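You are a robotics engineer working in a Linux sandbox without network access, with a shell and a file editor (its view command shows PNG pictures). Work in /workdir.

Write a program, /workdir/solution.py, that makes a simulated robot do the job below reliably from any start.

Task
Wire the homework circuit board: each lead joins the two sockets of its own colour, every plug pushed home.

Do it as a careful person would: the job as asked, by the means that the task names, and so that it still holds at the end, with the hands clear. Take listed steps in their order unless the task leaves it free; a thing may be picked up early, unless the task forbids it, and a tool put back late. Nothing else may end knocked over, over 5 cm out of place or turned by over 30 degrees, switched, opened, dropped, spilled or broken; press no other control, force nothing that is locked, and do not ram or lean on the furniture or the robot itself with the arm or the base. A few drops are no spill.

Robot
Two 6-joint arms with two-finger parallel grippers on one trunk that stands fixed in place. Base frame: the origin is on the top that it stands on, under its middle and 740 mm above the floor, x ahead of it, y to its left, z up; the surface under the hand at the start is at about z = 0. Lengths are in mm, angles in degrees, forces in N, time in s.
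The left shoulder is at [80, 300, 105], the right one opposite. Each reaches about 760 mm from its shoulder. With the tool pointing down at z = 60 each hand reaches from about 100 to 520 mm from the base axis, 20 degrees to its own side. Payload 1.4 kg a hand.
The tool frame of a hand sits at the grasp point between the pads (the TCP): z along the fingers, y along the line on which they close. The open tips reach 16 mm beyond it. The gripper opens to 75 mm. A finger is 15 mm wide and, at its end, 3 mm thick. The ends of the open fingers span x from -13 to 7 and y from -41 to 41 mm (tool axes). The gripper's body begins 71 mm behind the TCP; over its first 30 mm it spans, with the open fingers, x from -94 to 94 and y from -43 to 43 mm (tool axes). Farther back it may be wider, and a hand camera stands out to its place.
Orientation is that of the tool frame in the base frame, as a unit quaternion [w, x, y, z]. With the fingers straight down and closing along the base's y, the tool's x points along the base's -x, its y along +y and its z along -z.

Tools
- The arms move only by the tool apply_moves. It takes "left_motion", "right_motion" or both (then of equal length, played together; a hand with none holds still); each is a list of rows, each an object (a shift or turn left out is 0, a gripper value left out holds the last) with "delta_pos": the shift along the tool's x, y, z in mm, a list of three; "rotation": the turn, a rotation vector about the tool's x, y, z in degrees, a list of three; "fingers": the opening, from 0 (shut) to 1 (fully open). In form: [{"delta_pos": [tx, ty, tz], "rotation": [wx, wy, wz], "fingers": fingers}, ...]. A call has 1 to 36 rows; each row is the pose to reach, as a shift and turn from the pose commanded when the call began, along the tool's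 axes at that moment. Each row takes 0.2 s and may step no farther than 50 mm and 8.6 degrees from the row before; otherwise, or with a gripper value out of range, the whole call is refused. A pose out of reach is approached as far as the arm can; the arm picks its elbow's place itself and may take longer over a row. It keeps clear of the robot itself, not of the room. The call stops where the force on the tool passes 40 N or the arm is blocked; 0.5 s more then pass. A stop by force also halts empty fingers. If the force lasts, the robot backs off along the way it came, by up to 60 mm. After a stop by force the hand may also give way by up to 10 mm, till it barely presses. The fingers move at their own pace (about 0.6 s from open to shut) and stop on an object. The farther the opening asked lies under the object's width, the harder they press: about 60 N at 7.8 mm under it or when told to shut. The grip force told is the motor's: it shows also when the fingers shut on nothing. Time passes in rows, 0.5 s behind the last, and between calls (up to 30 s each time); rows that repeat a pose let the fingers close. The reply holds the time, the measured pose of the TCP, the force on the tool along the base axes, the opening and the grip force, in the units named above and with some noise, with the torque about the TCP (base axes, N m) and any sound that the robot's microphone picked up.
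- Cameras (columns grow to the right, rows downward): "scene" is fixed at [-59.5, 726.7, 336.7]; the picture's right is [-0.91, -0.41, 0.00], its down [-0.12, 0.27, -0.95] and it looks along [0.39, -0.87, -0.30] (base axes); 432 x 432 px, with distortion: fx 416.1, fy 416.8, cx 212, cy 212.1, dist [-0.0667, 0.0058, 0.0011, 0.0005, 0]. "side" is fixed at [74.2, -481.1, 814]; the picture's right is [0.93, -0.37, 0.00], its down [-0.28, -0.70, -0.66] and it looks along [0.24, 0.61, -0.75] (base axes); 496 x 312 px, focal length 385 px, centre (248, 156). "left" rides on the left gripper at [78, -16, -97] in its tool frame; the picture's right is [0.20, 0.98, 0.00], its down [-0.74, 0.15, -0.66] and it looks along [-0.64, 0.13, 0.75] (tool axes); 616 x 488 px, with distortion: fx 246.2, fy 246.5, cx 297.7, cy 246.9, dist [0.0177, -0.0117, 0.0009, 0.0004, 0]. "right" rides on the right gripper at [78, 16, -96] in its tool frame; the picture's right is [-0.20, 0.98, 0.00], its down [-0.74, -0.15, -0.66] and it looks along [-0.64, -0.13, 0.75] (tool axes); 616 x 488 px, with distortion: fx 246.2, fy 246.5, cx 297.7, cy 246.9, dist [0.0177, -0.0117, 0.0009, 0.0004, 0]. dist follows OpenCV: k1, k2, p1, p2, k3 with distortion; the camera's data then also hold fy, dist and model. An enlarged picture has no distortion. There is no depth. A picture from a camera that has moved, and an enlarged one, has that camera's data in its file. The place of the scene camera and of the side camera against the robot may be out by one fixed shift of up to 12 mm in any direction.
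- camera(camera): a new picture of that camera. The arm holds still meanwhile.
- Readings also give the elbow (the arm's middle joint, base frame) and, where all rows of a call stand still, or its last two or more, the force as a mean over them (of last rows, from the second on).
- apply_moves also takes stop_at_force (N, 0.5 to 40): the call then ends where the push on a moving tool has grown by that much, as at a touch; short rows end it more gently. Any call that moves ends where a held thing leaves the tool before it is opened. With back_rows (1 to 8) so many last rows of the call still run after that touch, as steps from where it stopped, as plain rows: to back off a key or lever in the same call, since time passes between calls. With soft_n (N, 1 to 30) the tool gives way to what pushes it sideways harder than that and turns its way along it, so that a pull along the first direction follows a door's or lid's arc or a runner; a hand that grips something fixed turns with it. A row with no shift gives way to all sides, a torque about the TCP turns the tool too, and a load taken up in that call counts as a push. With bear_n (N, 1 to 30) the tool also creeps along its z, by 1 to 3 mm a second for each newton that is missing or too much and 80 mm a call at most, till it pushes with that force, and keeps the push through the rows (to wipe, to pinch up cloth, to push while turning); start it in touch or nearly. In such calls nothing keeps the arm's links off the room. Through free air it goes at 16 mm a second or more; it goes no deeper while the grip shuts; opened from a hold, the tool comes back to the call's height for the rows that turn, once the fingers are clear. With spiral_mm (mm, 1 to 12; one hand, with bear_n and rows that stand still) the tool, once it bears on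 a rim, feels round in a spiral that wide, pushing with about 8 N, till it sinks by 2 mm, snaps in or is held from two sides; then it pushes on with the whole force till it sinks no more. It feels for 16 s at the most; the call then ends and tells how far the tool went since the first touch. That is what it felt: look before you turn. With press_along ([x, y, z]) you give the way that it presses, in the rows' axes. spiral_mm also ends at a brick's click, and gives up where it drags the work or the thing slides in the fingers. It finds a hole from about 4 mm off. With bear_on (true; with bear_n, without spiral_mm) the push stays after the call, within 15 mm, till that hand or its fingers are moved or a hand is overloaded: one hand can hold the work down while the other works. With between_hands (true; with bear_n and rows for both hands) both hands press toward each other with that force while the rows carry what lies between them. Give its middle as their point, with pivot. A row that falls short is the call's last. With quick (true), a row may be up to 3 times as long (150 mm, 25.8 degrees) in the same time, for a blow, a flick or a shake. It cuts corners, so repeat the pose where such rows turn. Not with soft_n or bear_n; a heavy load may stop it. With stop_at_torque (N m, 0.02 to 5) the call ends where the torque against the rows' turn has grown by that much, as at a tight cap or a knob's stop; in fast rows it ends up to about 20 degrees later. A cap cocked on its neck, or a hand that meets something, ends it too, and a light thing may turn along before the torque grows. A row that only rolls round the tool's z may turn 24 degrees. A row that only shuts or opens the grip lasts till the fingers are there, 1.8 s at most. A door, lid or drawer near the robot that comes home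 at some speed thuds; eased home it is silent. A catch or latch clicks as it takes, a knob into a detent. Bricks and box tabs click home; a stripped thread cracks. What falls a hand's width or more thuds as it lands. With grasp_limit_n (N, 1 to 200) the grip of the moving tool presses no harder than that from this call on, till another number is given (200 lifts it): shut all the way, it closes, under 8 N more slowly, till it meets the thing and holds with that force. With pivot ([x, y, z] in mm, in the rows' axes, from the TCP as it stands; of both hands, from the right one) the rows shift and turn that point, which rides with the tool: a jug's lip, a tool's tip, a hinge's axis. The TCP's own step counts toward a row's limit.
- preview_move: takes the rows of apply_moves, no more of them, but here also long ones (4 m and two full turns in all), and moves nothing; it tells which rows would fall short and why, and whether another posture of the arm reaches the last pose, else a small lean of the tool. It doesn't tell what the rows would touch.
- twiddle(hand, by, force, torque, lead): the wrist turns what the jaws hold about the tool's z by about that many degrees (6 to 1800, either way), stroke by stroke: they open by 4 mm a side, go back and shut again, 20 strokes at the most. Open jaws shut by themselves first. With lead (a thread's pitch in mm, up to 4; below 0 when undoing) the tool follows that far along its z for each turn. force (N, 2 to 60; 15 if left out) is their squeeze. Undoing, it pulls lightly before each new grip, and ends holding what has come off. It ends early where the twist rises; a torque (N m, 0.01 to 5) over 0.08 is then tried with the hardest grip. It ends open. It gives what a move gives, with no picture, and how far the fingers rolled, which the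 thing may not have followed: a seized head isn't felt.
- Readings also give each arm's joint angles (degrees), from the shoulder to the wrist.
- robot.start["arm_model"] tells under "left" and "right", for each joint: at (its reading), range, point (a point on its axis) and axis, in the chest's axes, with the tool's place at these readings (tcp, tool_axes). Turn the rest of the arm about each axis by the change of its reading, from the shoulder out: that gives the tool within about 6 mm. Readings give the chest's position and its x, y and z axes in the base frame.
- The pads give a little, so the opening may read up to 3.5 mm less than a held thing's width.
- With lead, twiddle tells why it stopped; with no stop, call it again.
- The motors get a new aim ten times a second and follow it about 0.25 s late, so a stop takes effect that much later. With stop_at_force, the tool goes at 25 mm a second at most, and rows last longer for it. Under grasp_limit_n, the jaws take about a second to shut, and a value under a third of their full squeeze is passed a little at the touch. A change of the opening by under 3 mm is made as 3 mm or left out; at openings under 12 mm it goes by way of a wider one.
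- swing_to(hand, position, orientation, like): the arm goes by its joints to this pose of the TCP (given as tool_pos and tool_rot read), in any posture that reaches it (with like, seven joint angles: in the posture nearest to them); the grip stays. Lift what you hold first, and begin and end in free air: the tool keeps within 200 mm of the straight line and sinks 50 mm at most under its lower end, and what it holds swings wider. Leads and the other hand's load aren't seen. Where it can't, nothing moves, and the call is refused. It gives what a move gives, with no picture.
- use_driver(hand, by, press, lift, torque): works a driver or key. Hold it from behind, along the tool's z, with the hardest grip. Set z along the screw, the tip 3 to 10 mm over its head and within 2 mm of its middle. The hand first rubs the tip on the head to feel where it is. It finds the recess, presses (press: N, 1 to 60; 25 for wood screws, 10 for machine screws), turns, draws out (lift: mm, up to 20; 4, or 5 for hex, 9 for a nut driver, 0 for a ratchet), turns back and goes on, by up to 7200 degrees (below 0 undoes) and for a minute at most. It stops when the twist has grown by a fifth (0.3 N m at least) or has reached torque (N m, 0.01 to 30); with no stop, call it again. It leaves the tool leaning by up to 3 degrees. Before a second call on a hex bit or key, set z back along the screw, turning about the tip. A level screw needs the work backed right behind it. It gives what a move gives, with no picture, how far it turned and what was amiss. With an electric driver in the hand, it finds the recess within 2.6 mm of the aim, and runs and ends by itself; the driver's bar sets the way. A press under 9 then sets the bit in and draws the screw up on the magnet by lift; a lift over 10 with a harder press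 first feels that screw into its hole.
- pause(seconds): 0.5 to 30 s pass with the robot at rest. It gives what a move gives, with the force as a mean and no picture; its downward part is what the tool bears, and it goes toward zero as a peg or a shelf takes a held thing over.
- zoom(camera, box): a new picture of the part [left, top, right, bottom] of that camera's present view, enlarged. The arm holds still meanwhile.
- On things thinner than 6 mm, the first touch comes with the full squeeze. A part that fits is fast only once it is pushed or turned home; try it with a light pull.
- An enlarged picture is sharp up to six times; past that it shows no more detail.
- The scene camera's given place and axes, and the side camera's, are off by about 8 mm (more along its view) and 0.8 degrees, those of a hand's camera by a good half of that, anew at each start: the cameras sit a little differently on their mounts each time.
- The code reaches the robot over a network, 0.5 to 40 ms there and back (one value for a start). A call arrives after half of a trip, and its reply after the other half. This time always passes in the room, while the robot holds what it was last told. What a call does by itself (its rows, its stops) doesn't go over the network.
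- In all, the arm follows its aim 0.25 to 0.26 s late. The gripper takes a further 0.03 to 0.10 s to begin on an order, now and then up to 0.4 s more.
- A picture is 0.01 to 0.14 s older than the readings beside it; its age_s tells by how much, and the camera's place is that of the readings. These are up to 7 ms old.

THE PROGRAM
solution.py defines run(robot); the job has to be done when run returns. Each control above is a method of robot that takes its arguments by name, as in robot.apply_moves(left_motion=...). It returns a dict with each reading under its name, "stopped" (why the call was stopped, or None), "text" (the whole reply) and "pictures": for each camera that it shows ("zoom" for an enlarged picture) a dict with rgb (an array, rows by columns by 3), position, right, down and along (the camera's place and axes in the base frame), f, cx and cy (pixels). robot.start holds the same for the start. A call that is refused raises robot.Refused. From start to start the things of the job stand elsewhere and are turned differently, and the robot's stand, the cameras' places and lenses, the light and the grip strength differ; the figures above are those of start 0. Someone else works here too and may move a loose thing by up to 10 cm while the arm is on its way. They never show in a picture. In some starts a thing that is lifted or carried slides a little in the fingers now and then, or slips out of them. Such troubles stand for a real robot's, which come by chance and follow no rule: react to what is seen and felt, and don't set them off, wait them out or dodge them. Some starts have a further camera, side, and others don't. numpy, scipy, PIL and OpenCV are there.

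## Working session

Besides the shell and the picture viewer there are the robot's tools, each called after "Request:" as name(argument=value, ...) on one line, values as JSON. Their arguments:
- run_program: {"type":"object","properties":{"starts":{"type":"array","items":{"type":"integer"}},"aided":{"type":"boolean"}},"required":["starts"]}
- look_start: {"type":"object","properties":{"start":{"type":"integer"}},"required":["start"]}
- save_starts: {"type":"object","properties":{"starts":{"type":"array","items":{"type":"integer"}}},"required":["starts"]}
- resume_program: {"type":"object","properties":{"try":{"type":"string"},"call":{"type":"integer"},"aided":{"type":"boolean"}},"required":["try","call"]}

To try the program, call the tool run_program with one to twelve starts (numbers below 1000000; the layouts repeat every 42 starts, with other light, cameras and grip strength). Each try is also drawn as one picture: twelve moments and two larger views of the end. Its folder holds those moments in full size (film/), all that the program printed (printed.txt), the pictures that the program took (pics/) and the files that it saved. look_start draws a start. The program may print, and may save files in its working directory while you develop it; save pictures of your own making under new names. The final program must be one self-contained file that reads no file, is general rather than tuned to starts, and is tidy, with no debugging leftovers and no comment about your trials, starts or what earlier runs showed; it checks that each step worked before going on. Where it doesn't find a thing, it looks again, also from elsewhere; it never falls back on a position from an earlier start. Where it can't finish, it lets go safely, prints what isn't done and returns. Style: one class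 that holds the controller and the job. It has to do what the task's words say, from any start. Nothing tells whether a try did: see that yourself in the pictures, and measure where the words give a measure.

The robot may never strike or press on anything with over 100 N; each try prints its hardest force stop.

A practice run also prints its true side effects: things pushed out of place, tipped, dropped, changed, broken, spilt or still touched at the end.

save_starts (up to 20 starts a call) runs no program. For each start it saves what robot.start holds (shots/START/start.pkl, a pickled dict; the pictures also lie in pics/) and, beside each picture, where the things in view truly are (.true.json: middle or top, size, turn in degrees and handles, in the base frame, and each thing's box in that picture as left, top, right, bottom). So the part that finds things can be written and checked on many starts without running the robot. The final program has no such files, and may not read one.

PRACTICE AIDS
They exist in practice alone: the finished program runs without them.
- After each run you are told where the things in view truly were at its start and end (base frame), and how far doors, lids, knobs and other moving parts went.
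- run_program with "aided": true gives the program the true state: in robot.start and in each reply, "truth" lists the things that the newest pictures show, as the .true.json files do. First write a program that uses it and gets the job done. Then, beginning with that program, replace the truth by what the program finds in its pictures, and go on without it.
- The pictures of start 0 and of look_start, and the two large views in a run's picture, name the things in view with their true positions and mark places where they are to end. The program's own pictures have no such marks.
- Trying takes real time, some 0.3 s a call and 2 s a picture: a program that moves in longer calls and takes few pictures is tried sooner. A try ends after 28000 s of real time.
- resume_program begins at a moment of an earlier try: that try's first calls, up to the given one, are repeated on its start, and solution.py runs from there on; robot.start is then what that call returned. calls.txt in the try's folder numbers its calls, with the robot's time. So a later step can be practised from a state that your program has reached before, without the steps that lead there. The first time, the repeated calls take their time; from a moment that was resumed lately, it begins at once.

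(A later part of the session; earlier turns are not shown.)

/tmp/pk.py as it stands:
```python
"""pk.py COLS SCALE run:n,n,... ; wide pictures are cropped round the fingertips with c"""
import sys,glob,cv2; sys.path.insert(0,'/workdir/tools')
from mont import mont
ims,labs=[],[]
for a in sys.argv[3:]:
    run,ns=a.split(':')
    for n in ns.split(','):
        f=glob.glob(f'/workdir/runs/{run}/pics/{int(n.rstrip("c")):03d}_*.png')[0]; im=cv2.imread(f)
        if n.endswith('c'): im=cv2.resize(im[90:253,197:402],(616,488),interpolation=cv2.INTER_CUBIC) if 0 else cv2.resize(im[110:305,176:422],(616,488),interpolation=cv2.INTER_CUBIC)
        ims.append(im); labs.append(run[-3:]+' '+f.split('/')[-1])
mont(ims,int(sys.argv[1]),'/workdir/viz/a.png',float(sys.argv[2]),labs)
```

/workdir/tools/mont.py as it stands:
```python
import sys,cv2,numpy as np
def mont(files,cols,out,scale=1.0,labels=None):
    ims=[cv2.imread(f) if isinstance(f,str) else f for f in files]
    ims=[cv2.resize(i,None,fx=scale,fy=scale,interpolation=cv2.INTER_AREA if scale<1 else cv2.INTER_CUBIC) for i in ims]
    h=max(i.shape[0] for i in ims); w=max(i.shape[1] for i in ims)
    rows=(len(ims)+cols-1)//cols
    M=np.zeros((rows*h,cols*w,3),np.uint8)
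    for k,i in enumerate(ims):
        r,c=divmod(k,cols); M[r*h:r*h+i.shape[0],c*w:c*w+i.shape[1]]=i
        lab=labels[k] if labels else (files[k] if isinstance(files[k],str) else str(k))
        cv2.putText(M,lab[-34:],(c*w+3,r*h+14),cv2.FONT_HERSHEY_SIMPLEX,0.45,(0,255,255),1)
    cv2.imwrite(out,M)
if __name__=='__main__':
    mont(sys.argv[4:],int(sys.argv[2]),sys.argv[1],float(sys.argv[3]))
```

```bash
cd /workdir && ls runs/079_start234/pics | grep png | awk -F_ '$1>=490 && $1<=552' | tr '\n' ' '; echo; ls runs/079_start242/pics | grep png | awk -F_ '$1>=390 && $1<=460' | tr '\n' ' '; echo;  ls runs/079_start240/pics | grep png | awk -F_ '$1>=500 && $1<=565' | tr '\n' ' '; echo;  ls runs/079_start241/pics | grep png | awk -F_ '$1>=70 && $1<=145' | tr '\n' ' '; echo; python /tmp/pk.py 4 0.65 079_start234:508,511,523,526 079_start242:414,417,429,432 079_start240:523,526,538,541 079_start241:96,99,113,116
```

```text
492_zoom.png 493_right.png 495_right.png 505_zoom.png 506_right.png 508_zoom.png 509_right.png 511_right.png 520_zoom.png 521_right.png 523_zoom.png 524_right.png 526_right.png 550_right.png 551_zoom.png 
392_zoom.png 399_zoom.png 400_right.png 402_right.png 411_zoom.png 412_right.png 414_zoom.png 415_right.png 417_right.png 426_zoom.png 427_right.png 429_zoom.png 430_right.png 432_right.png 459_right.png 460_zoom.png 
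503_zoom.png 504_left.png 506_zoom.png 507_left.png 511_left.png 520_zoom.png 521_left.png 523_zoom.png 524_left.png 526_left.png 535_zoom.png 536_left.png 538_zoom.png 539_left.png 541_left.png 564_left.png 565_zoom.png 
074_zoom.png 075_right.png 078_zoom.png 079_right.png 082_right.png 093_zoom.png 094_right.png 096_zoom.png 097_right.png 099_right.png 110_zoom.png 111_right.png 113_zoom.png 114_right.png 116_right.png 144_right.png 145_zoom.png 
```

View /workdir/viz/a.png

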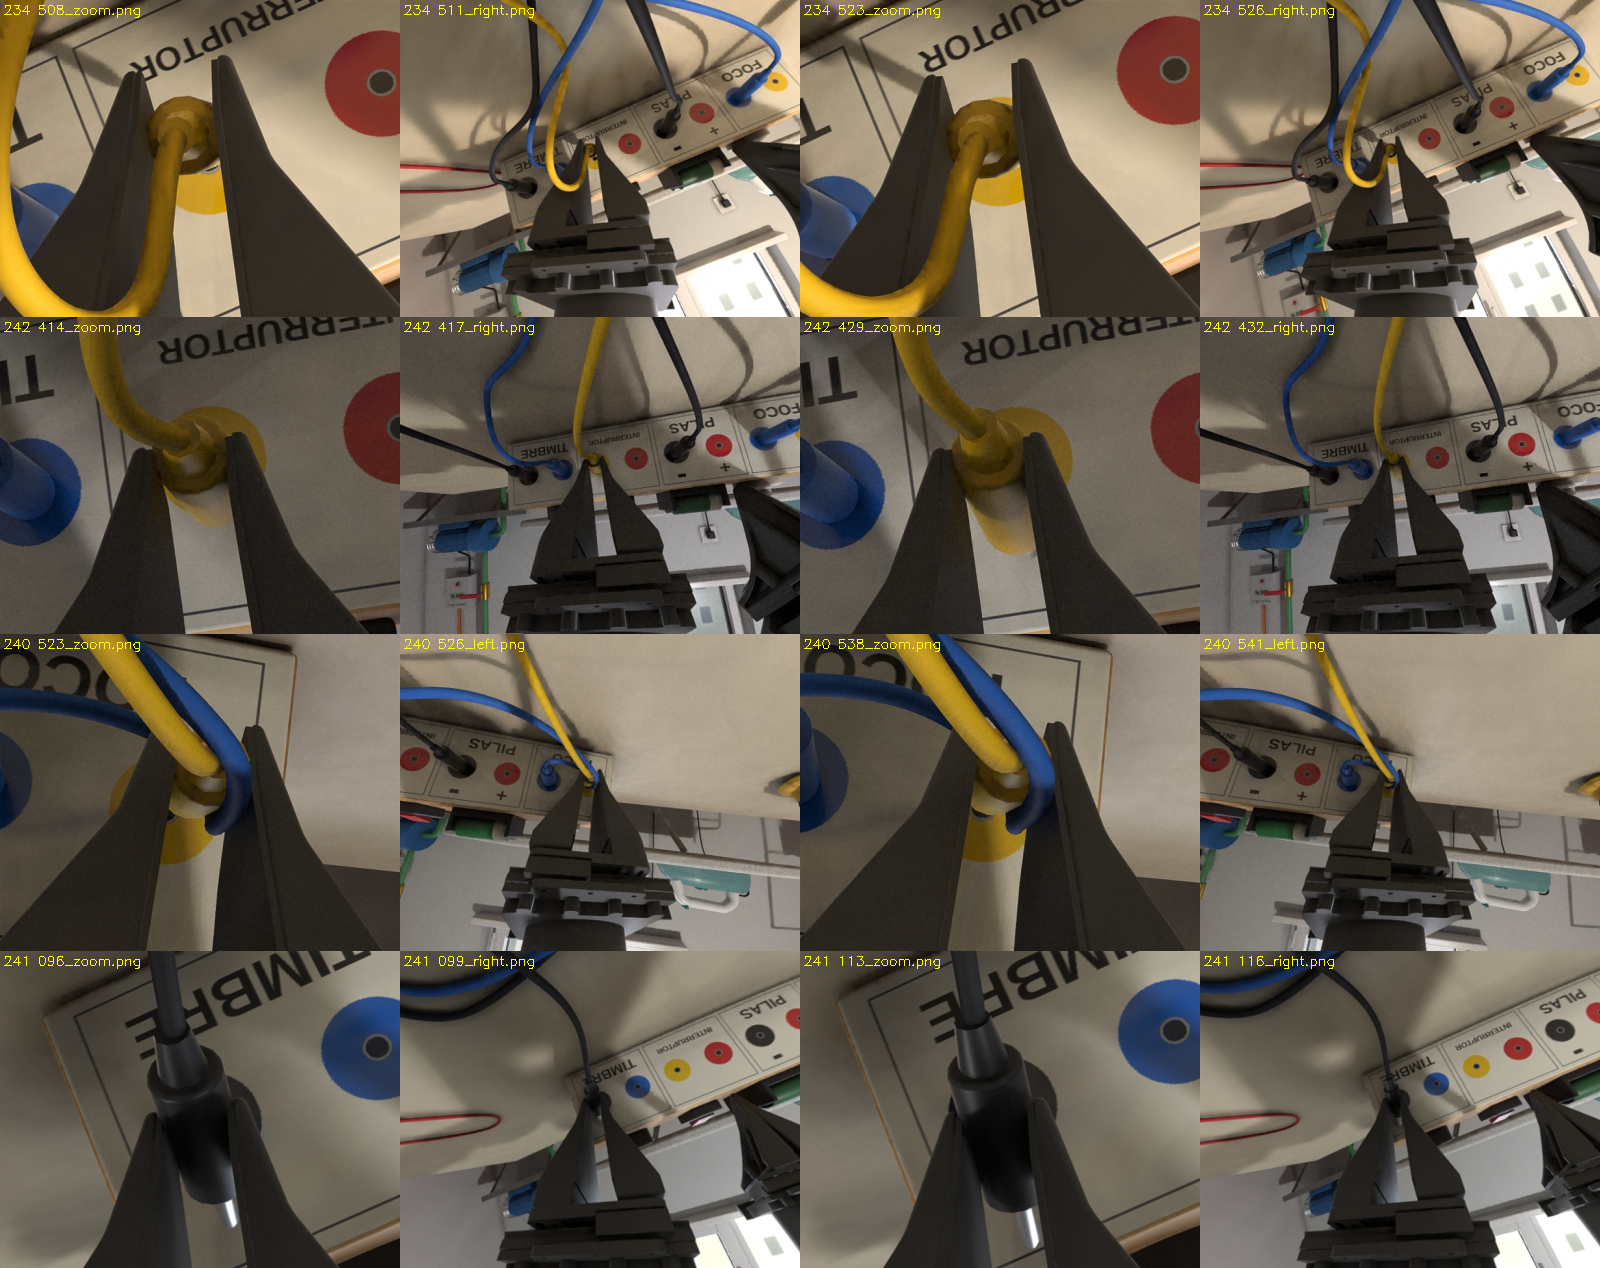

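```bash
cd /workdir && cat src/10_geom.py src/30_camera.py
```

```text
    # ------------------------------------------------------------------ geometry

    @staticmethod
    def turn(vector):
        """Rotation matrices from rotation vectors in degrees."""
        return Rotation.from_rotvec(np.radians(vector)).as_matrix()

    @staticmethod
    def turn_vector(matrix):
        return np.degrees(Rotation.from_matrix(matrix).as_rotvec())

    @staticmethod
    def unit(vector):
        return vector / (np.linalg.norm(vector, axis=-1, keepdims=True) + 1e-12)

    @staticmethod
    def bearing(vector):
        return np.degrees(np.arctan2(vector[..., 1], vector[..., 0]))

    @staticmethod
    def towards(bearing):
        angle = np.radians(bearing)
        return np.stack([np.cos(angle), np.sin(angle), 0 * angle], -1)

    @staticmethod
    def wrap(angle):
        return (angle + 180.0) % 360.0 - 180.0

    @staticmethod
    def attitude(heading, tilt, roll=0.0):
        """Tool axes with the camera looking along the heading, the fingers tilted that way and rolled to its left."""
        angles = np.stack(np.broadcast_arrays(heading, roll, np.negative(tilt)), -1)
        return Rotation.from_euler("ZXY", angles, degrees=True).as_matrix() * (-1.0, 1.0, -1.0)

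    @staticmethod
    def combinations(*values):
        return [grid.ravel().astype(float) for grid in np.meshgrid(*values, indexing="ij")]

    @classmethod
    def align(cls, start, goal):
        """The least rotation that takes one unit vector to another."""
        normal = np.cross(start, goal)
        return cls.turn(cls.unit(normal) * np.degrees(np.arctan2(np.linalg.norm(normal), start @ goal)))

    @staticmethod
    def jacobian(function, at, step=1e-3):
        value = function(at)
        return value, np.stack([(function(at + step * e) - value) / step for e in np.eye(len(at))], -1)

    # ------------------------------------------------------------------ arm model

    def build_chain(self, hand):
        model = self.robot.start["arm_model"][hand]
        chest = np.array(self.robot.start["chest position"])
        axes = self.unit(np.array(model["axis"])[self.JOINTS])
        skews = np.array([np.cross(np.eye(3), axis) for axis in axes])
        points, tcp = np.array(model["point"])[self.JOINTS] + chest, np.array(model["tcp"]) + chest
        return SimpleNamespace(
            at=np.array(model["at"])[self.JOINTS], limits=np.array(model["range"])[self.JOINTS], points=points,
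            axes=axes, skews=skews, squares=skews @ skews, tcp=tcp, levers=np.cross(axes, tcp - points),
            tool=Rotation.from_matrix(np.array(model["tool_axes"]).T).as_matrix())

    def forward(self, hand, joints, links=False):
        """Tool poses for joint angles of shape (..., 6); with links, also the joints' places and axes."""
        chain = self.chains[hand]
        angles = np.radians(joints - chain.at)[..., None, None]
        turns = np.eye(3) + np.sin(angles) * chain.skews + (1 - np.cos(angles)) * chain.squares
        rot, shift, places, axes = np.eye(3), np.zeros(np.shape(joints)[:-1] + (3,)), [], []
        for i, point in enumerate(chain.points):
            places.append(rot @ point + shift)
            rot = rot @ turns[..., i, :, :]
            shift = places[-1] - rot @ point
            axes.append(rot @ chain.axes[i])
        pose = rot @ chain.tcp + shift, rot @ chain.tool
        return pose + (np.stack(places, -2), np.stack(axes, -2)) if links else pose

    def inverse(self, hand, pos, rot, guess=None, rounds=20):
        """Joint angles for tool poses, whatever the limits, and how far they miss the poses."""
        chain = self.chains[hand]
        pos, rot = np.asarray(pos, float), np.asarray(rot, float)
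        if guess is None:
            swing = self.bearing(pos + rot @ [-44.0, 0.0, -166.0] - chain.points[0])
            heading = self.bearing(rot[..., 1]) - 90.0
            guess = self.MID_POSTURE + np.zeros(pos.shape[:-1] + (6,))
            guess[..., 0] = swing * np.sign(chain.axes[0, 2])
            guess[..., 5] = self.wrap(heading - swing) * np.sign(chain.axes[5, 2])
        joints = np.array(guess, float)
        for _ in range(rounds):
            now, axes_now, places, axes = self.forward(hand, joints, links=True)
            twist = Rotation.from_matrix(rot @ np.swapaxes(axes_now, -1, -2)).as_rotvec()
            error = np.concatenate([pos - now, 200 * twist], -1)
            miss = np.linalg.norm(error, axis=-1)
            if miss.max() < 0.005:
                break
            jac = np.concatenate([np.cross(axes, now[..., None, :] - places), 200 * axes], -1)
            step = np.linalg.solve(jac @ np.swapaxes(jac, -1, -2) + 30 * np.eye(6), jac @ error[..., None])
            step = np.degrees(step[..., 0])
            joints += step / np.maximum(1, np.abs(step).max(-1, keepdims=True) / 25)
            joints[..., 2] = np.maximum(joints[..., 2], 12.0)
        return joints, miss

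    def errors(self, hand, state=None):
        """The calibrated errors of one arm and its camera. In the start posture the TCP is read about right."""
        block = (self.state if state is None else state)[self.HANDS.index(hand) * self.BLOCK:]
        return SimpleNamespace(offsets=block[:6], camera_shift=block[6:9], camera_turn=block[9:12],
                               sag=np.r_[0, block[12:15], 0, 0] / 50,
                               shift=block[15:18] - np.radians(block[:6]) @ self.chains[hand].levers)

    def faded(self, hand, joints, shift):
        """What is left of an arm's error of place at these postures: it fades where the arm is stretched."""
        pos, _, places, axes = self.forward(hand, joints, links=True)
        jac = np.concatenate([np.cross(axes, pos[..., None, :] - places), 200 * axes], -1)
        turns = np.linalg.solve(jac @ np.swapaxes(jac, -1, -2) + np.eye(6), jac[..., :3] @ shift[:, None])
        return shift / np.maximum(np.degrees(np.abs(turns).max(-2)) / 9.0, 1.0)

    def true_pose(self, hand, joints, state=None, links=False):
        """Where the tool truly is at these joint readings."""
        error = self.errors(hand, state)
        pos, *rest = self.forward(hand, joints + error.offsets + error.sag * (joints - self.MID_POSTURE), links)
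        return (pos + self.faded(hand, joints, error.shift), *rest)

    def solve(self, hand, pos, rot):
        """Joint readings that truly give these poses, and the least room left to a joint limit."""
        error, true = self.errors(hand), None
        shift = error.shift
        for _ in range(5):
            true, miss = self.inverse(hand, pos - shift, rot, true, 20 if true is None else 3)
            joints = (true - error.offsets + error.sag * self.MID_POSTURE) / (1 + error.sag)
            change = self.faded(hand, joints, error.shift) - shift
            shift = shift + 0.8 * change
            if np.abs(change).max() < 0.2 and miss.max() < 0.5:
                break
        return joints, np.where(miss < 0.5, self.room(hand, joints), -90.0)

    def room(self, hand, joints):
        limits = self.chains[hand].limits
        room = np.minimum(joints - limits[:, 0], limits[:, 1] - joints)
        room[..., 2] = np.minimum(room[..., 2] - 20, (joints[..., 2] - 21) / 2.2)   # the elbow is best half bent
        return room.min(-1)

    def strain(self, hand, joints, force, point):
        """How far past their place the joints must be aimed to exert a force at a point, both in tool axes."""
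        pos, rot, places, axes = self.forward(hand, joints, links=True)
        levers = np.cross(axes, (pos + rot @ point)[..., None, :] - places) / 1000
        return np.degrees((levers @ rot @ force[..., None])[..., 0] / self.STIFFNESS)

    def strength(self, hand, joints, direction, point):
        """The force that an arm can exert before it trails its aim so far that it counts as blocked."""
        strain = self.strain(hand, joints, direction, point)
        (pos, rot), (aim, aim_rot) = self.forward(hand, joints), self.forward(hand, joints + strain)
        turn = np.linalg.norm(self.turn_vector(aim_rot @ np.swapaxes(rot, -1, -2)), axis=-1)
        return 1 / np.max([np.linalg.norm(aim - pos, axis=-1) / 190, np.abs(strain).max(-1) / 28, turn / 45], axis=0)

    def read_pose(self, hand):
        w, x, y, z = self.reading[hand + "_tool_rot"]
        return np.array(self.reading[hand + "_tool_pos"]), Rotation.from_quat([x, y, z, w]).as_matrix()

    def joints(self, hand):
        """The present joint readings, refined by the finer reading of the tool's pose."""
        rough = np.array(self.reading[hand + "_joint angles"])[self.JOINTS]
        return self.inverse(hand, *self.read_pose(hand), rough)[0]

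    def pose(self, hand):
        return self.true_pose(hand, self.joints(hand))

    def width(self, hand):
        return self.reading[hand + "_width"]

    def panel(self, state=None):
        """Origin and axes of the panel."""
        state = self.state if state is None else state
        return state[-4:-1], self.turn([0, 0, state[-1]])

    def socket(self, index):
        origin, axes = self.panel()
        return origin + axes @ self.SOCKETS[index]

    def other(self, hand):
        return self.HANDS[1 - self.HANDS.index(hand)]

    # ------------------------------------------------------------------ cameras

    @staticmethod
    def told_pose(picture):
        axes = np.array([picture["right"], picture["down"], picture["along"]]).T
        return np.array(picture["position"]), Rotation.from_matrix(axes).as_matrix()

    def read_mount(self, hand):
        """The place and axes of a hand's camera in its tool frame, as the robot tells them."""
        pos, rot = self.read_pose(hand)
        place, axes = self.told_pose(self.robot.start["pictures"][hand])
        return (place - pos) @ rot, rot.T @ axes

    def snap(self, hand, box=None):
        """A picture of a hand's camera, or of a part of its view, with the posture it was taken in."""
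        if box is None:
            data = self.command("camera", camera=hand)["pictures"][hand]
        else:
            data = self.command("zoom", camera=hand, box=[int(round(edge)) for edge in box])["pictures"]["zoom"]
        place, axes = self.told_pose(data)
        rot = axes @ self.mounts[hand][1].T
        pos = place - rot @ self.mounts[hand][0]
        view = self.make_view(hand, data, self.inverse(hand, pos, rot, self.joints(hand))[0])
        view.log = np.log(view.rgb.astype(np.float32) + 8)
        return view

    def make_view(self, hand, data, joints):
        lens = np.array([[data["f"], 0, data["cx"]], [0, data.get("fy", data["f"]), data["cy"]], [0, 0, 1.0]])
        dist = np.array(data.get("dist", np.zeros(5)), float)
        return self.place_view(SimpleNamespace(hand=hand, rgb=np.asarray(data["rgb"]), opening=self.width(hand),
                                               lens=lens, dist=dist, joints=joints))

    def close_look(self, hand, point, reach, board=True):
        """An enlarged and painted view of what lies within reach of a point."""
        wide = self.make_view(hand, self.robot.start["pictures"][hand], self.joints(hand))
        size, distance = np.array(wide.rgb.shape[1::-1]), np.linalg.norm(point - wide.origin)
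        half = np.clip(reach * wide.lens[0, 0] / distance, 41, 200) * size / size[1]
        middle = np.clip(self.project(wide, point), half, size - half)
        return self.paint(self.snap(hand, np.r_[middle - half, middle + half]), distance, board)

    def camera_in_tool(self, hand, state=None):
        error, (place, axes) = self.errors(hand, state), self.mounts[hand]
        return place + axes @ error.camera_shift, self.turn(error.camera_turn) @ axes

    def camera_pose(self, hand, joints, state=None):
        pos, rot = self.true_pose(hand, joints, state)
        place, axes = self.camera_in_tool(hand, state)
        return pos + rot @ place, rot @ axes

    def place_view(self, view):
        """Gives a view its true pose by the present calibration."""
        view.origin, view.axes = self.camera_pose(view.hand, view.joints)
        view.tool = self.true_pose(view.hand, view.joints)
        return view

    @staticmethod
    def pixels(view, points):
        """Pixels of points given in the camera's frame."""
        depth = np.maximum(points[..., 2], 1e-3)
        x, y = points[..., 0] / depth, points[..., 1] / depth
        k1, k2, p1, p2, k3 = view.dist
        r2 = np.minimum(x * x + y * y, 3.0)
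        gain = 1 + r2 * (k1 + r2 * (k2 + r2 * k3))
        u = x * gain + 2 * p1 * x * y + p2 * (r2 + 2 * x * x)
        v = y * gain + 2 * p2 * x * y + p1 * (r2 + 2 * y * y)
        return np.stack([view.lens[0, 0] * u + view.lens[0, 2], view.lens[1, 1] * v + view.lens[1, 2]], -1)

    def project(self, view, points):
        return self.pixels(view, (points - view.origin) @ view.axes)

    @staticmethod
    def inside(view, pixels, margin=1):
        height, width = view.rgb.shape[:2]
        return ((pixels > margin) & (pixels < (width - 1 - margin, height - 1 - margin))).all(-1)

    @staticmethod
    def sample(image, pixels):
        grid = np.clip(pixels.reshape(-1, pixels.shape[-2], 2), -9, 9000).astype(np.float32)
        values = cv2.remap(image, grid[..., 0], grid[..., 1], cv2.INTER_LINEAR, borderMode=cv2.BORDER_REPLICATE)
        return values.reshape(pixels.shape[:-1] + image.shape[2:])

    @staticmethod
    def tint(log):
        """Redness, blueness and lightness from the logarithms of the colour channels."""
        return np.stack([log[..., 0] - log[..., 1], log[..., 2] - log[..., 1], 0.7 * log.mean(-1)], -1)

    def paint_tint(self, name):
        return self.tint(np.log(np.array(self.PAINT[name], np.float32) + 8))
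```

```bash
cd /workdir && cat src/40_panel.py src/55_close.py
```

```text
    # ------------------------------------------------------------------ the panel

    def panel_outline(self):
        """Points on the rims of the discs and on the frame lines, with what is expected across them."""
        marks = []
        for index, centre in enumerate(self.SOCKETS):
            for angle in np.arange(24) * np.pi / 12:
                normal = np.array([0, np.cos(angle), np.sin(angle)])
                marks.append((centre + self.DISC_RADIUS * normal, normal, index))
            marks += [(centre + (0, across, height), self.UP, -1)
                      for across in np.linspace(-14, 14, 5) for height in self.FRAME_LINES]
        points, normals, discs = map(np.array, zip(*marks))
        contrast = [self.paint_tint(name) - self.paint_tint("panel") for name in self.SOCKET_COLOURS]
        channels = [{"yellow": 2, "blue": 0}.get(name, 1) for name in self.SOCKET_COLOURS]
        return SimpleNamespace(points=points, normals=normals, discs=discs,
                               contrast=np.array(contrast + [self.UP])[discs], channel=np.array(channels + [1])[discs])

    def panel_guesses(self, view, distances, yaws):
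        """The best places for the row of discs, by matching it on upright planes in front of the camera."""
        step = 4
        across, up = np.meshgrid(np.arange(-168.0, 169.0), np.arange(20.0, -21.0, -1))
        row = np.zeros(across.shape + (3,), np.float32) + self.paint_tint("panel")
        for centre, name in zip(self.SOCKETS, self.SOCKET_COLOURS):
            row[np.hypot(across + centre[1], up) < self.DISC_RADIUS] = self.paint_tint(name)
        row = cv2.GaussianBlur(row, (0, 0), step / 2)[::step, ::step].copy()
        image = cv2.GaussianBlur(self.tint(view.log), (0, 0), 1)
        across, up = np.meshgrid(np.arange(-480, 481, step), np.arange(64, -65, -step))
        plane = np.stack([0 * across, -across, up], -1)
        guesses = []
        for yaw in yaws:
            axes = self.turn([0, 0, yaw])
            for distance in distances:
                points = np.r_[view.origin[:2], self.SOCKET_HEIGHT] + (plane + (distance, 0, 0)) @ axes.T
                scores = cv2.matchTemplate(self.sample(image, self.project(view, points)), row, cv2.TM_CCOEFF_NORMED)
                _, score, _, (column, line) = cv2.minMaxLoc(scores)
                guesses.append((score, points[line + row.shape[0] // 2, column + row.shape[1] // 2], axes))
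        return [guess[1:] for guess in sorted(guesses, key=lambda guess: -guess[0])[:6]]

    def panel_edges(self, view, origin, axes, reach):
        """Seeks each outline point within reach of its place; gives which were found, and their rays."""
        outline, gap = self.outline, 6
        offsets = np.arange(-reach - 2, reach + 2.01, 0.25)
        points = (outline.points[:, None] + offsets[:, None] * outline.normals[:, None]) @ axes.T + origin
        pixels = self.pixels(view, points)
        found = (self.inside(view, pixels) & (points[..., 2] > 20)).all(1)
        logs, rows = self.sample(view.log, pixels), np.arange(len(points))
        grey = logs[rows, :, outline.channel]
        inner, outer = self.tint(logs[:, :-2 * gap]), self.tint(logs[:, 2 * gap:])
        pale = (np.abs(outer[..., 0]) < 0.35) & (np.abs(outer[..., 1] + 0.1) < 0.45)
        size = np.linalg.norm(outline.contrast, axis=1, keepdims=True)
        along = ((inner - outer) * outline.contrast[:, None]).sum(-1) / size
        right_colour = (along > 0.8 * np.linalg.norm(inner - outer, axis=-1)) & (along > 0.25 * size)
        rise = np.exp(grey[:, gap + 2:2 - gap]) - np.exp(grey[:, gap - 2:-gap - 2])
        before, middle, after = grey[:, :-2 * gap], grey[:, gap:-gap], grey[:, 2 * gap:]
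        dark_line = (np.minimum(before, after) - middle > 0.04) & (np.abs(before - after) < 0.25)
        scores = pale * np.where(outline.discs[:, None] >= 0, right_colour * rise,
                                 dark_line * ((before + after) / 2 - middle))
        peak, best = scores.argmax(1), scores.max(1)
        close = np.abs(np.arange(scores.shape[1]) - peak[:, None]) <= gap
        weights = np.maximum(scores - 0.6 * best[:, None], 0) * close
        offset = weights @ offsets[gap:-gap] / (weights.sum(1) + 1e-9)
        found &= (best > 0) & (peak > 0) & (peak < scores.shape[1] - 1)
        return found, (outline.points + offset[:, None] * outline.normals) @ axes.T + origin

    def fit_panel(self, view, origin, axes):
        """Fits the panel's pose in the camera's frame, from a guess in the base frame."""
        outline, pivot = self.outline, np.array([0.0, 0.0, 150.0])
        origin, axes = (origin - view.origin) @ view.axes, view.axes.T @ axes
        prior = np.diag(np.r_[[15.0] * 3, [3.0] * 3] ** -2)

        def moved(change):
            turn = self.turn(change[3:])
            return turn @ (origin - pivot) + pivot + change[:3], turn @ axes

        def misses(change, rays, chosen):
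            centre, frame = moved(change)
            eye, rays, discs = -centre @ frame, rays[chosen] @ frame, outline.discs[chosen]
            hits = eye - rays * eye[0] / rays[:, :1]
            return np.where(discs >= 0, np.linalg.norm(hits - self.SOCKETS[discs], axis=1) - self.DISC_RADIUS,
                            hits[:, 2] - outline.points[chosen, 2])

        change = np.zeros(6)
        for reach in (8.0, 5.0, 3.0, 1.5):
            found, rays = self.panel_edges(view, *moved(change), reach)
            chosen = found & ((outline.discs >= 0) | (reach <= 3))
            if chosen.sum() < 20:
                return None
            for step in range(5):
                miss, jac = self.jacobian(lambda c: misses(c, rays, chosen), change)
                weights = 4 / (1 + (miss / max(0.3, reach / (2 + step))) ** 2) ** 2
                information = jac.T @ (jac * weights[:, None])
                change -= np.linalg.solve(information + prior, jac.T @ (weights * miss) + prior @ change)
        good = np.flatnonzero(chosen)[np.abs(misses(change, rays, chosen)) < 0.6]
        rims = np.bincount(outline.discs[good] + 1, minlength=9)[1:]
        if (rims >= 10).sum() < 2 or len(good) < max(45, 0.6 * chosen.sum()):
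            return None
        centre, frame = moved(change)
        return SimpleNamespace(origin=centre, axes=frame, pivot=pivot, support=len(good), rims=rims,
                               cov=np.linalg.inv(information / 2 + prior))

    def search_panel(self, view):
        """Finds the panel anywhere in a view; three discs must be there, as two colours occur twice."""
        fits = [self.fit_panel(view, *guess)
                for guess in self.panel_guesses(view, 110 * 1.04 ** np.arange(40), range(-42, 43, 6))]
        fits = [fit for fit in fits if fit and (fit.rims >= 10).sum() >= 3]
        return max(fits, key=lambda fit: fit.support, default=None)

    # ------------------------------------------------------------------ calibration

    def absorb(self, mismatch, noise):
        """Updates the calibration and the panel's pose so that a mismatch goes toward zero."""
        state = self.state
        for _ in range(2):
            miss, jac = self.jacobian(mismatch, state)
            gain = self.cov @ jac.T @ np.linalg.inv(jac @ self.cov @ jac.T + noise)
            state = self.state - gain @ (miss + jac @ (self.state - state))
        self.state, self.cov = state, self.cov - gain @ jac @ self.cov

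    def loosen_panel(self, shift, turn):
        """Allows for the board having moved on the table."""
        self.cov[[-4, -3, -1], [-4, -3, -1]] += np.array([shift, shift, turn]) ** 2

    def see_panel(self, view):
        """Measures the panel in a view and learns from it. Gives the fit, or None if it is not seen."""
        fit = self.fit_panel(view, *self.panel()) if self.board_known else None
        if fit is None or fit.support < 90:
            fit = max(filter(None, [fit, self.search_panel(view)]), key=lambda f: f.support, default=None)
        self.panel_seen = fit is not None
        if fit is None:
            return None

        def mismatch(state):
            eye, eye_axes = self.camera_pose(view.hand, view.joints, state)
            origin, axes = self.panel(state)
            turn = eye_axes.T @ axes @ fit.axes.T
            shift = (origin - eye) @ eye_axes - fit.pivot - turn @ (fit.origin - fit.pivot)
            return np.r_[shift, self.turn_vector(turn)]

        noise = fit.cov + np.diag(np.r_[[0.8] * 3, [0.25] * 3] ** 2)
        miss, jac = self.jacobian(mismatch, self.state)
        if not self.board_known or miss @ np.linalg.solve(jac @ self.cov @ jac.T + noise, miss) > 30:
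            seen = view.origin + view.axes @ fit.origin
            self.state[[-4, -3, -1]] = *seen[:2], self.bearing(view.axes @ fit.axes[:, 0])
            self.loosen_panel(50.0, 10.0)
        self.absorb(mismatch, noise)
        self.board_known = True
        self.place_view(view)
        return fit

    def see_fingers(self, views):
        """Places the camera against the fingers, by the outline that stays the same in several views."""
        view = views[0]
        corners = self.FINGER_OUTLINE + (0, view.opening / 2, 0)
        pieces = [a + (b - a) * (np.arange(count)[:, None] + 0.5) / count
                  for a, b, count in zip(corners, corners[1:], (14, 6, 2, 12, 6))]
        ways = np.repeat(self.unit(np.diff(corners, axis=0)), [len(piece) for piece in pieces], axis=0)
        points = np.vstack(pieces + [piece * (1, -1, 1) for piece in pieces])
        ways = np.vstack([ways, ways * (-1, 1, -1)])
        greys = [cv2.GaussianBlur(seen.log.mean(-1), (0, 0), 0.7) for seen in views]
        slopes = np.median(np.gradient(greys, axis=(2, 1)), axis=1).transpose(1, 2, 0).astype(np.float32)

        def expected(state, shift=0.0):
            place, axes = self.camera_in_tool(view.hand, state)
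            return self.pixels(view, (points + shift - place) @ axes)

        normals = self.unit(expected(self.state, 0.1 * ways) - expected(self.state))[:, ::-1] * (1, -1)
        axes, steps = self.camera_in_tool(view.hand)[1], np.arange(-10, 10.1, 0.5)
        shifts = np.array([axes @ (x, y, z) for x in steps for y in steps for z in (-6, -3, 0, 3, 6)])
        trials = expected(self.state, shifts[:, None])
        pixels = trials[np.minimum((self.sample(slopes, trials) * normals).sum(-1), 0.08).sum(-1).argmax()]
        offsets = np.arange(-2.5, 2.51, 0.25)
        rise = (self.sample(slopes, pixels[:, None] + offsets[:, None] * normals[:, None]) * normals[:, None]).sum(-1)
        weights = np.maximum(rise - 0.6 * rise.max(1, keepdims=True), 0) + 1e-9
        edges = pixels + (weights @ offsets / weights.sum(1))[:, None] * normals
        clear = rise.max(1) > 0.03
        if clear.mean() < 0.7:
            return False
        self.absorb(lambda state: ((expected(state) - edges) * normals).sum(1)[clear], np.eye(clear.sum()) * 0.8 ** 2)
        return True

    def find_board(self, hand):
        """Looks for the board from one high place after another."""
        side = 1 if hand == "left" else -1
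        for x, y, z, heading in ((250, 150, 215, -8), (210, 60, 200, 5), (230, 260, 215, -25), (190, 200, 190, 0)):
            pos = np.array([x, side * y, z], float)
            self.travel(hand, pos, self.attitude(side * heading + (side < 0) * 12, 36), lowest=150.0)
            view = self.snap(hand)
            if self.see_panel(view):
                self.vain_searches = 0
                return view
        self.vain_searches += 1
        raise self.Trouble("the board is not to be seen")

    def confirm_board(self):
        """Seeks the board afresh if the latest look did not show it."""
        if not self.panel_seen:
            hand = min(self.HANDS, key=self.parked)
            self.park(self.other(hand))
            self.find_board(hand)

    def calibrate(self, hand):
        """Views the panel in varied postures to learn the arm's joint offsets and the camera's place."""
        side = 1 if hand == "left" else -1
        views = [self.find_board(hand)]
        # Each stand: distance in front of the panel, place along it, height, heading and tilt.
        stands = [(130, -60, 130, 10, 15), (100, -40, 110, 35, 38), (150, 110, 120, -35, 8),
                  (90, 120, 110, -25, 42), (110, 40, 90, 0, 30), (160, 0, 150, 30, 25)]
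        for ahead, along, height, heading, tilt in stands:
            origin, axes = self.panel()
            rot = self.attitude(self.state[-1] + side * heading, tilt)
            for nearer in range(0, 200, 25):
                pos = origin * (1, 1, 0) + axes @ (-ahead, side * (along + nearer), height)
                if self.solve(hand, pos, rot)[1] > 4 and self.clearance(pos, rot, self.FULL_OPENING) > 25:
                    self.travel(hand, pos, rot)
                    views.append(self.snap(hand))
                    self.see_panel(views[-1])
                    break
        if len(views) < 3 or not self.see_fingers(views):
            raise self.Trouble(f"the {hand} camera does not show its fingers")

    def leave_start(self, hand):
        """Rises clear of anything on the table, then draws back."""
        pos, rot = self.pose(hand)
        self.move(hand, np.r_[pos[:2], 142.0], rot @ self.turn([0, -3, 0]), opening=self.FULL_OPENING)
        self.move(hand, np.array([pos[0] - 40, pos[1], 185.0]), self.attitude(0, 12), stride=25.0)

    # ------------------------------------------------------------------ close looks

    def contrast(self, view, cores, outward, blur=0.35):
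        """How sharply the picture changes across a barrel's skin, outward from these points on its axis."""
        inner, outer = (self.sample(view.smooth, self.project(view, cores + (self.RADIUS - 0.1 + shift) * outward))
                        for shift in (-blur, blur))
        step = np.linalg.norm(inner - outer, axis=-1)
        return (step / (step + 0.25)).mean(-1)

    def rim(self, view, centres, axes, angles):
        """The middles of barrel ends and the directions to their rims, at angles from the side toward the camera."""
        side = self.unit(np.cross(axes, view.origin - centres))[..., None, :]
        angles = np.radians(angles)[:, None]
        return centres[..., None, :], np.cos(angles) * np.cross(side, axes[..., None, :]) + np.sin(angles) * side

    def edge_score(self, view, centres, axes, blur):
        """How sharply the picture changes across the sides and the end rims of barrels at these poses."""
        side = self.unit(np.cross(axes, view.origin - centres))[..., None, :]
        axes, centres = axes[..., None, :], centres[..., None, :]
        along = np.linspace(-12, 12, 13)[:, None]
        cores, outward = [centres + along * axes] * 2, [side + 0 * along, -side + 0 * along]
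        for end in (self.FRONT, self.REAR):
            facing = end * ((view.origin - centres - end * axes) * axes).sum(-1, keepdims=True) > 0
            angles = np.radians(np.linspace(-1, 1, 13))[:, None] * np.where(facing, 130, 70)
            cores.append(centres + end * axes + 0 * angles)
            outward.append(np.cos(angles) * np.cross(side, axes) + np.sin(angles) * side)
        return self.contrast(view, np.concatenate(cores, -2), np.concatenate(outward, -2), blur)

    def retrace(self, view, plug, reach):
        """Finds a loose plug again near where it was seen, by its edges, which show in the hand's shadow too."""
        centre, axis = np.r_[plug.centre[:2], self.RADIUS + self.prop(plug)], plug.axis
        sight = (centre - view.origin) / (centre - view.origin)[2]
        for span, rises, swing, blur in ((np.arange(-reach, reach + 1), 0, 5, 0.8),
                                         (np.linspace(-1, 1, 9), np.arange(-4, 11), 2, 0.4),
                                         (np.linspace(-0.3, 0.3, 7), np.linspace(-1, 1, 9), 1, 0.25)):
            swings = (-swing, 0, swing)
            x, y, rise, yaw, dip = self.combinations(span, span, rises, swings, swings if self.prop(plug) else 0)
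            centres = centre + np.stack([x, y, 0 * x], -1) + np.outer(rise, sight)
            axes = self.turn(np.outer(yaw, self.UP) + np.outer(dip, np.cross(self.UP, axis))) @ axis
            scores = self.edge_score(view, centres, axes, blur)
            if blur > 0.5:
                scores += 0.5 * self.outline_score(view, plug.colour, centres, axes)
            centre, axis = centres[scores.argmax()], axes[scores.argmax()]
        if scores.max() < 0.4:
            raise self.Trouble(f"the {plug.colour} plug is not where it was seen")
        return SimpleNamespace(colour=plug.colour, centre=centre, axis=axis)

    def see_held(self, grip):
        """Measures how the plug lies between the fingers. Gives how far its pin was off the expected place."""
        pos, rot = self.pose(grip.hand)
        view = self.close_look(grip.hand, pos + rot @ grip.centre, 26.0, board=False)
        pos, rot = view.tool
        axis, side, tip = rot @ grip.axis, rot[:, 1], self.tip(grip)
        rear = expected = pos + rot @ grip.centre + self.REAR * axis
        sight = self.unit(rear - view.origin)
        ways = np.array([self.unit(np.cross(sight, side)), side, sight])
        for steps in ((np.arange(-9, 9, 0.3), np.arange(-1.8, 1.9, 0.3), (-3, 0, 3)),
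                      (np.arange(-0.4, 0.41, 0.1), np.arange(-0.4, 0.41, 0.1), range(-2, 3))):
            trials = rear + np.stack(self.combinations(*steps), -1) @ ways
            doubt = 0.012 * np.linalg.norm((trials - expected) @ ways.T / (2.5, 1, 2.5), axis=1)
            contrast = self.contrast(view, *self.rim(view, trials, axis, np.arange(-150, 151, 10)))
            rear = trials[(contrast - doubt).argmax()]
        if grip.edges and abs((rear - expected) @ ways[0]) < 0.6:
            rear = expected
        else:
            grip.edges = []
        # The front end is the first sharp edge along the barrel's back that stays put from look to look.
        axes = self.turn(np.outer(np.arange(-7, -48, -0.25), side)) @ self.unit(sight - side * (sight @ side))
        cores, outward = self.rim(view, rear + (self.FRONT - self.REAR) * axes, axes, np.arange(-45, 46, 5))
        contrast = self.contrast(view, cores, outward)
        colour = self.level(view, grip.colour, cores + (self.RADIUS - 0.8) * outward)[0].max(-1)
        grip.edges.append([contrast - np.r_[contrast[:8], contrast[:-8]], np.minimum(colour, 0.1)])
        sharpness, colour = (np.mean(grip.edges, axis=0) + np.median(grip.edges, axis=0)) / 2
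        passed = np.r_[np.zeros(10), np.maximum.accumulate(sharpness)[:-10]]
        doubt = np.minimum(1.5 * np.linalg.norm(axes - rot @ grip.taken_axis, axis=1), 0.3)
        axis = axes[(sharpness + 1.5 * colour - 0.7 * np.maximum(passed, 0.12) - doubt).argmax()]
        grip.centre, grip.axis = (rear - self.REAR * axis - pos) @ rot, axis @ rot
        return np.linalg.norm(self.tip(grip) - tip)

    def standoff(self, view, panel_fit, index):
        """How far the plug in a socket stands off the panel, by a close look; None if no plug is seen."""
        socket, axes = self.seen_socket(view, panel_fit, index), view.axes @ panel_fit.axes
        view = self.close_look(view.hand, socket - 20 * axes[:, 0], 40.0, board=False)
        gap, across, yaw = self.combinations(np.arange(-1.5, 15, 0.25), np.arange(-1, 1.1, 0.5), range(-4, 5, 2))
        axis = self.unit(axes[:, 0] + np.outer(np.radians(yaw), axes[:, 1]))
        centre = socket - (gap + self.FRONT)[:, None] * axis + np.outer(across, axes[:, 1])
        outline = self.outline_score(view, self.SOCKET_COLOURS[index], centre, axis)
        front, rear = (self.contrast(view, *self.rim(view, centre + end * axis, axis, np.arange(-arc, arc + 1, 10)))
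                       for end, arc in ((self.FRONT, 60), (self.REAR, 130)))
        best = (outline + front + 2 * rear).argmax()
        return gap[best] if outline[best] > 0.3 else None

    def seen_socket(self, view, panel_fit, index):
        """The place of a socket as a view shows it, which is truer near the hand than the calibration is."""
        if panel_fit is None:
            return self.socket(index)
        return view.origin + view.axes @ (panel_fit.origin + panel_fit.axes @ self.SOCKETS[index])
```

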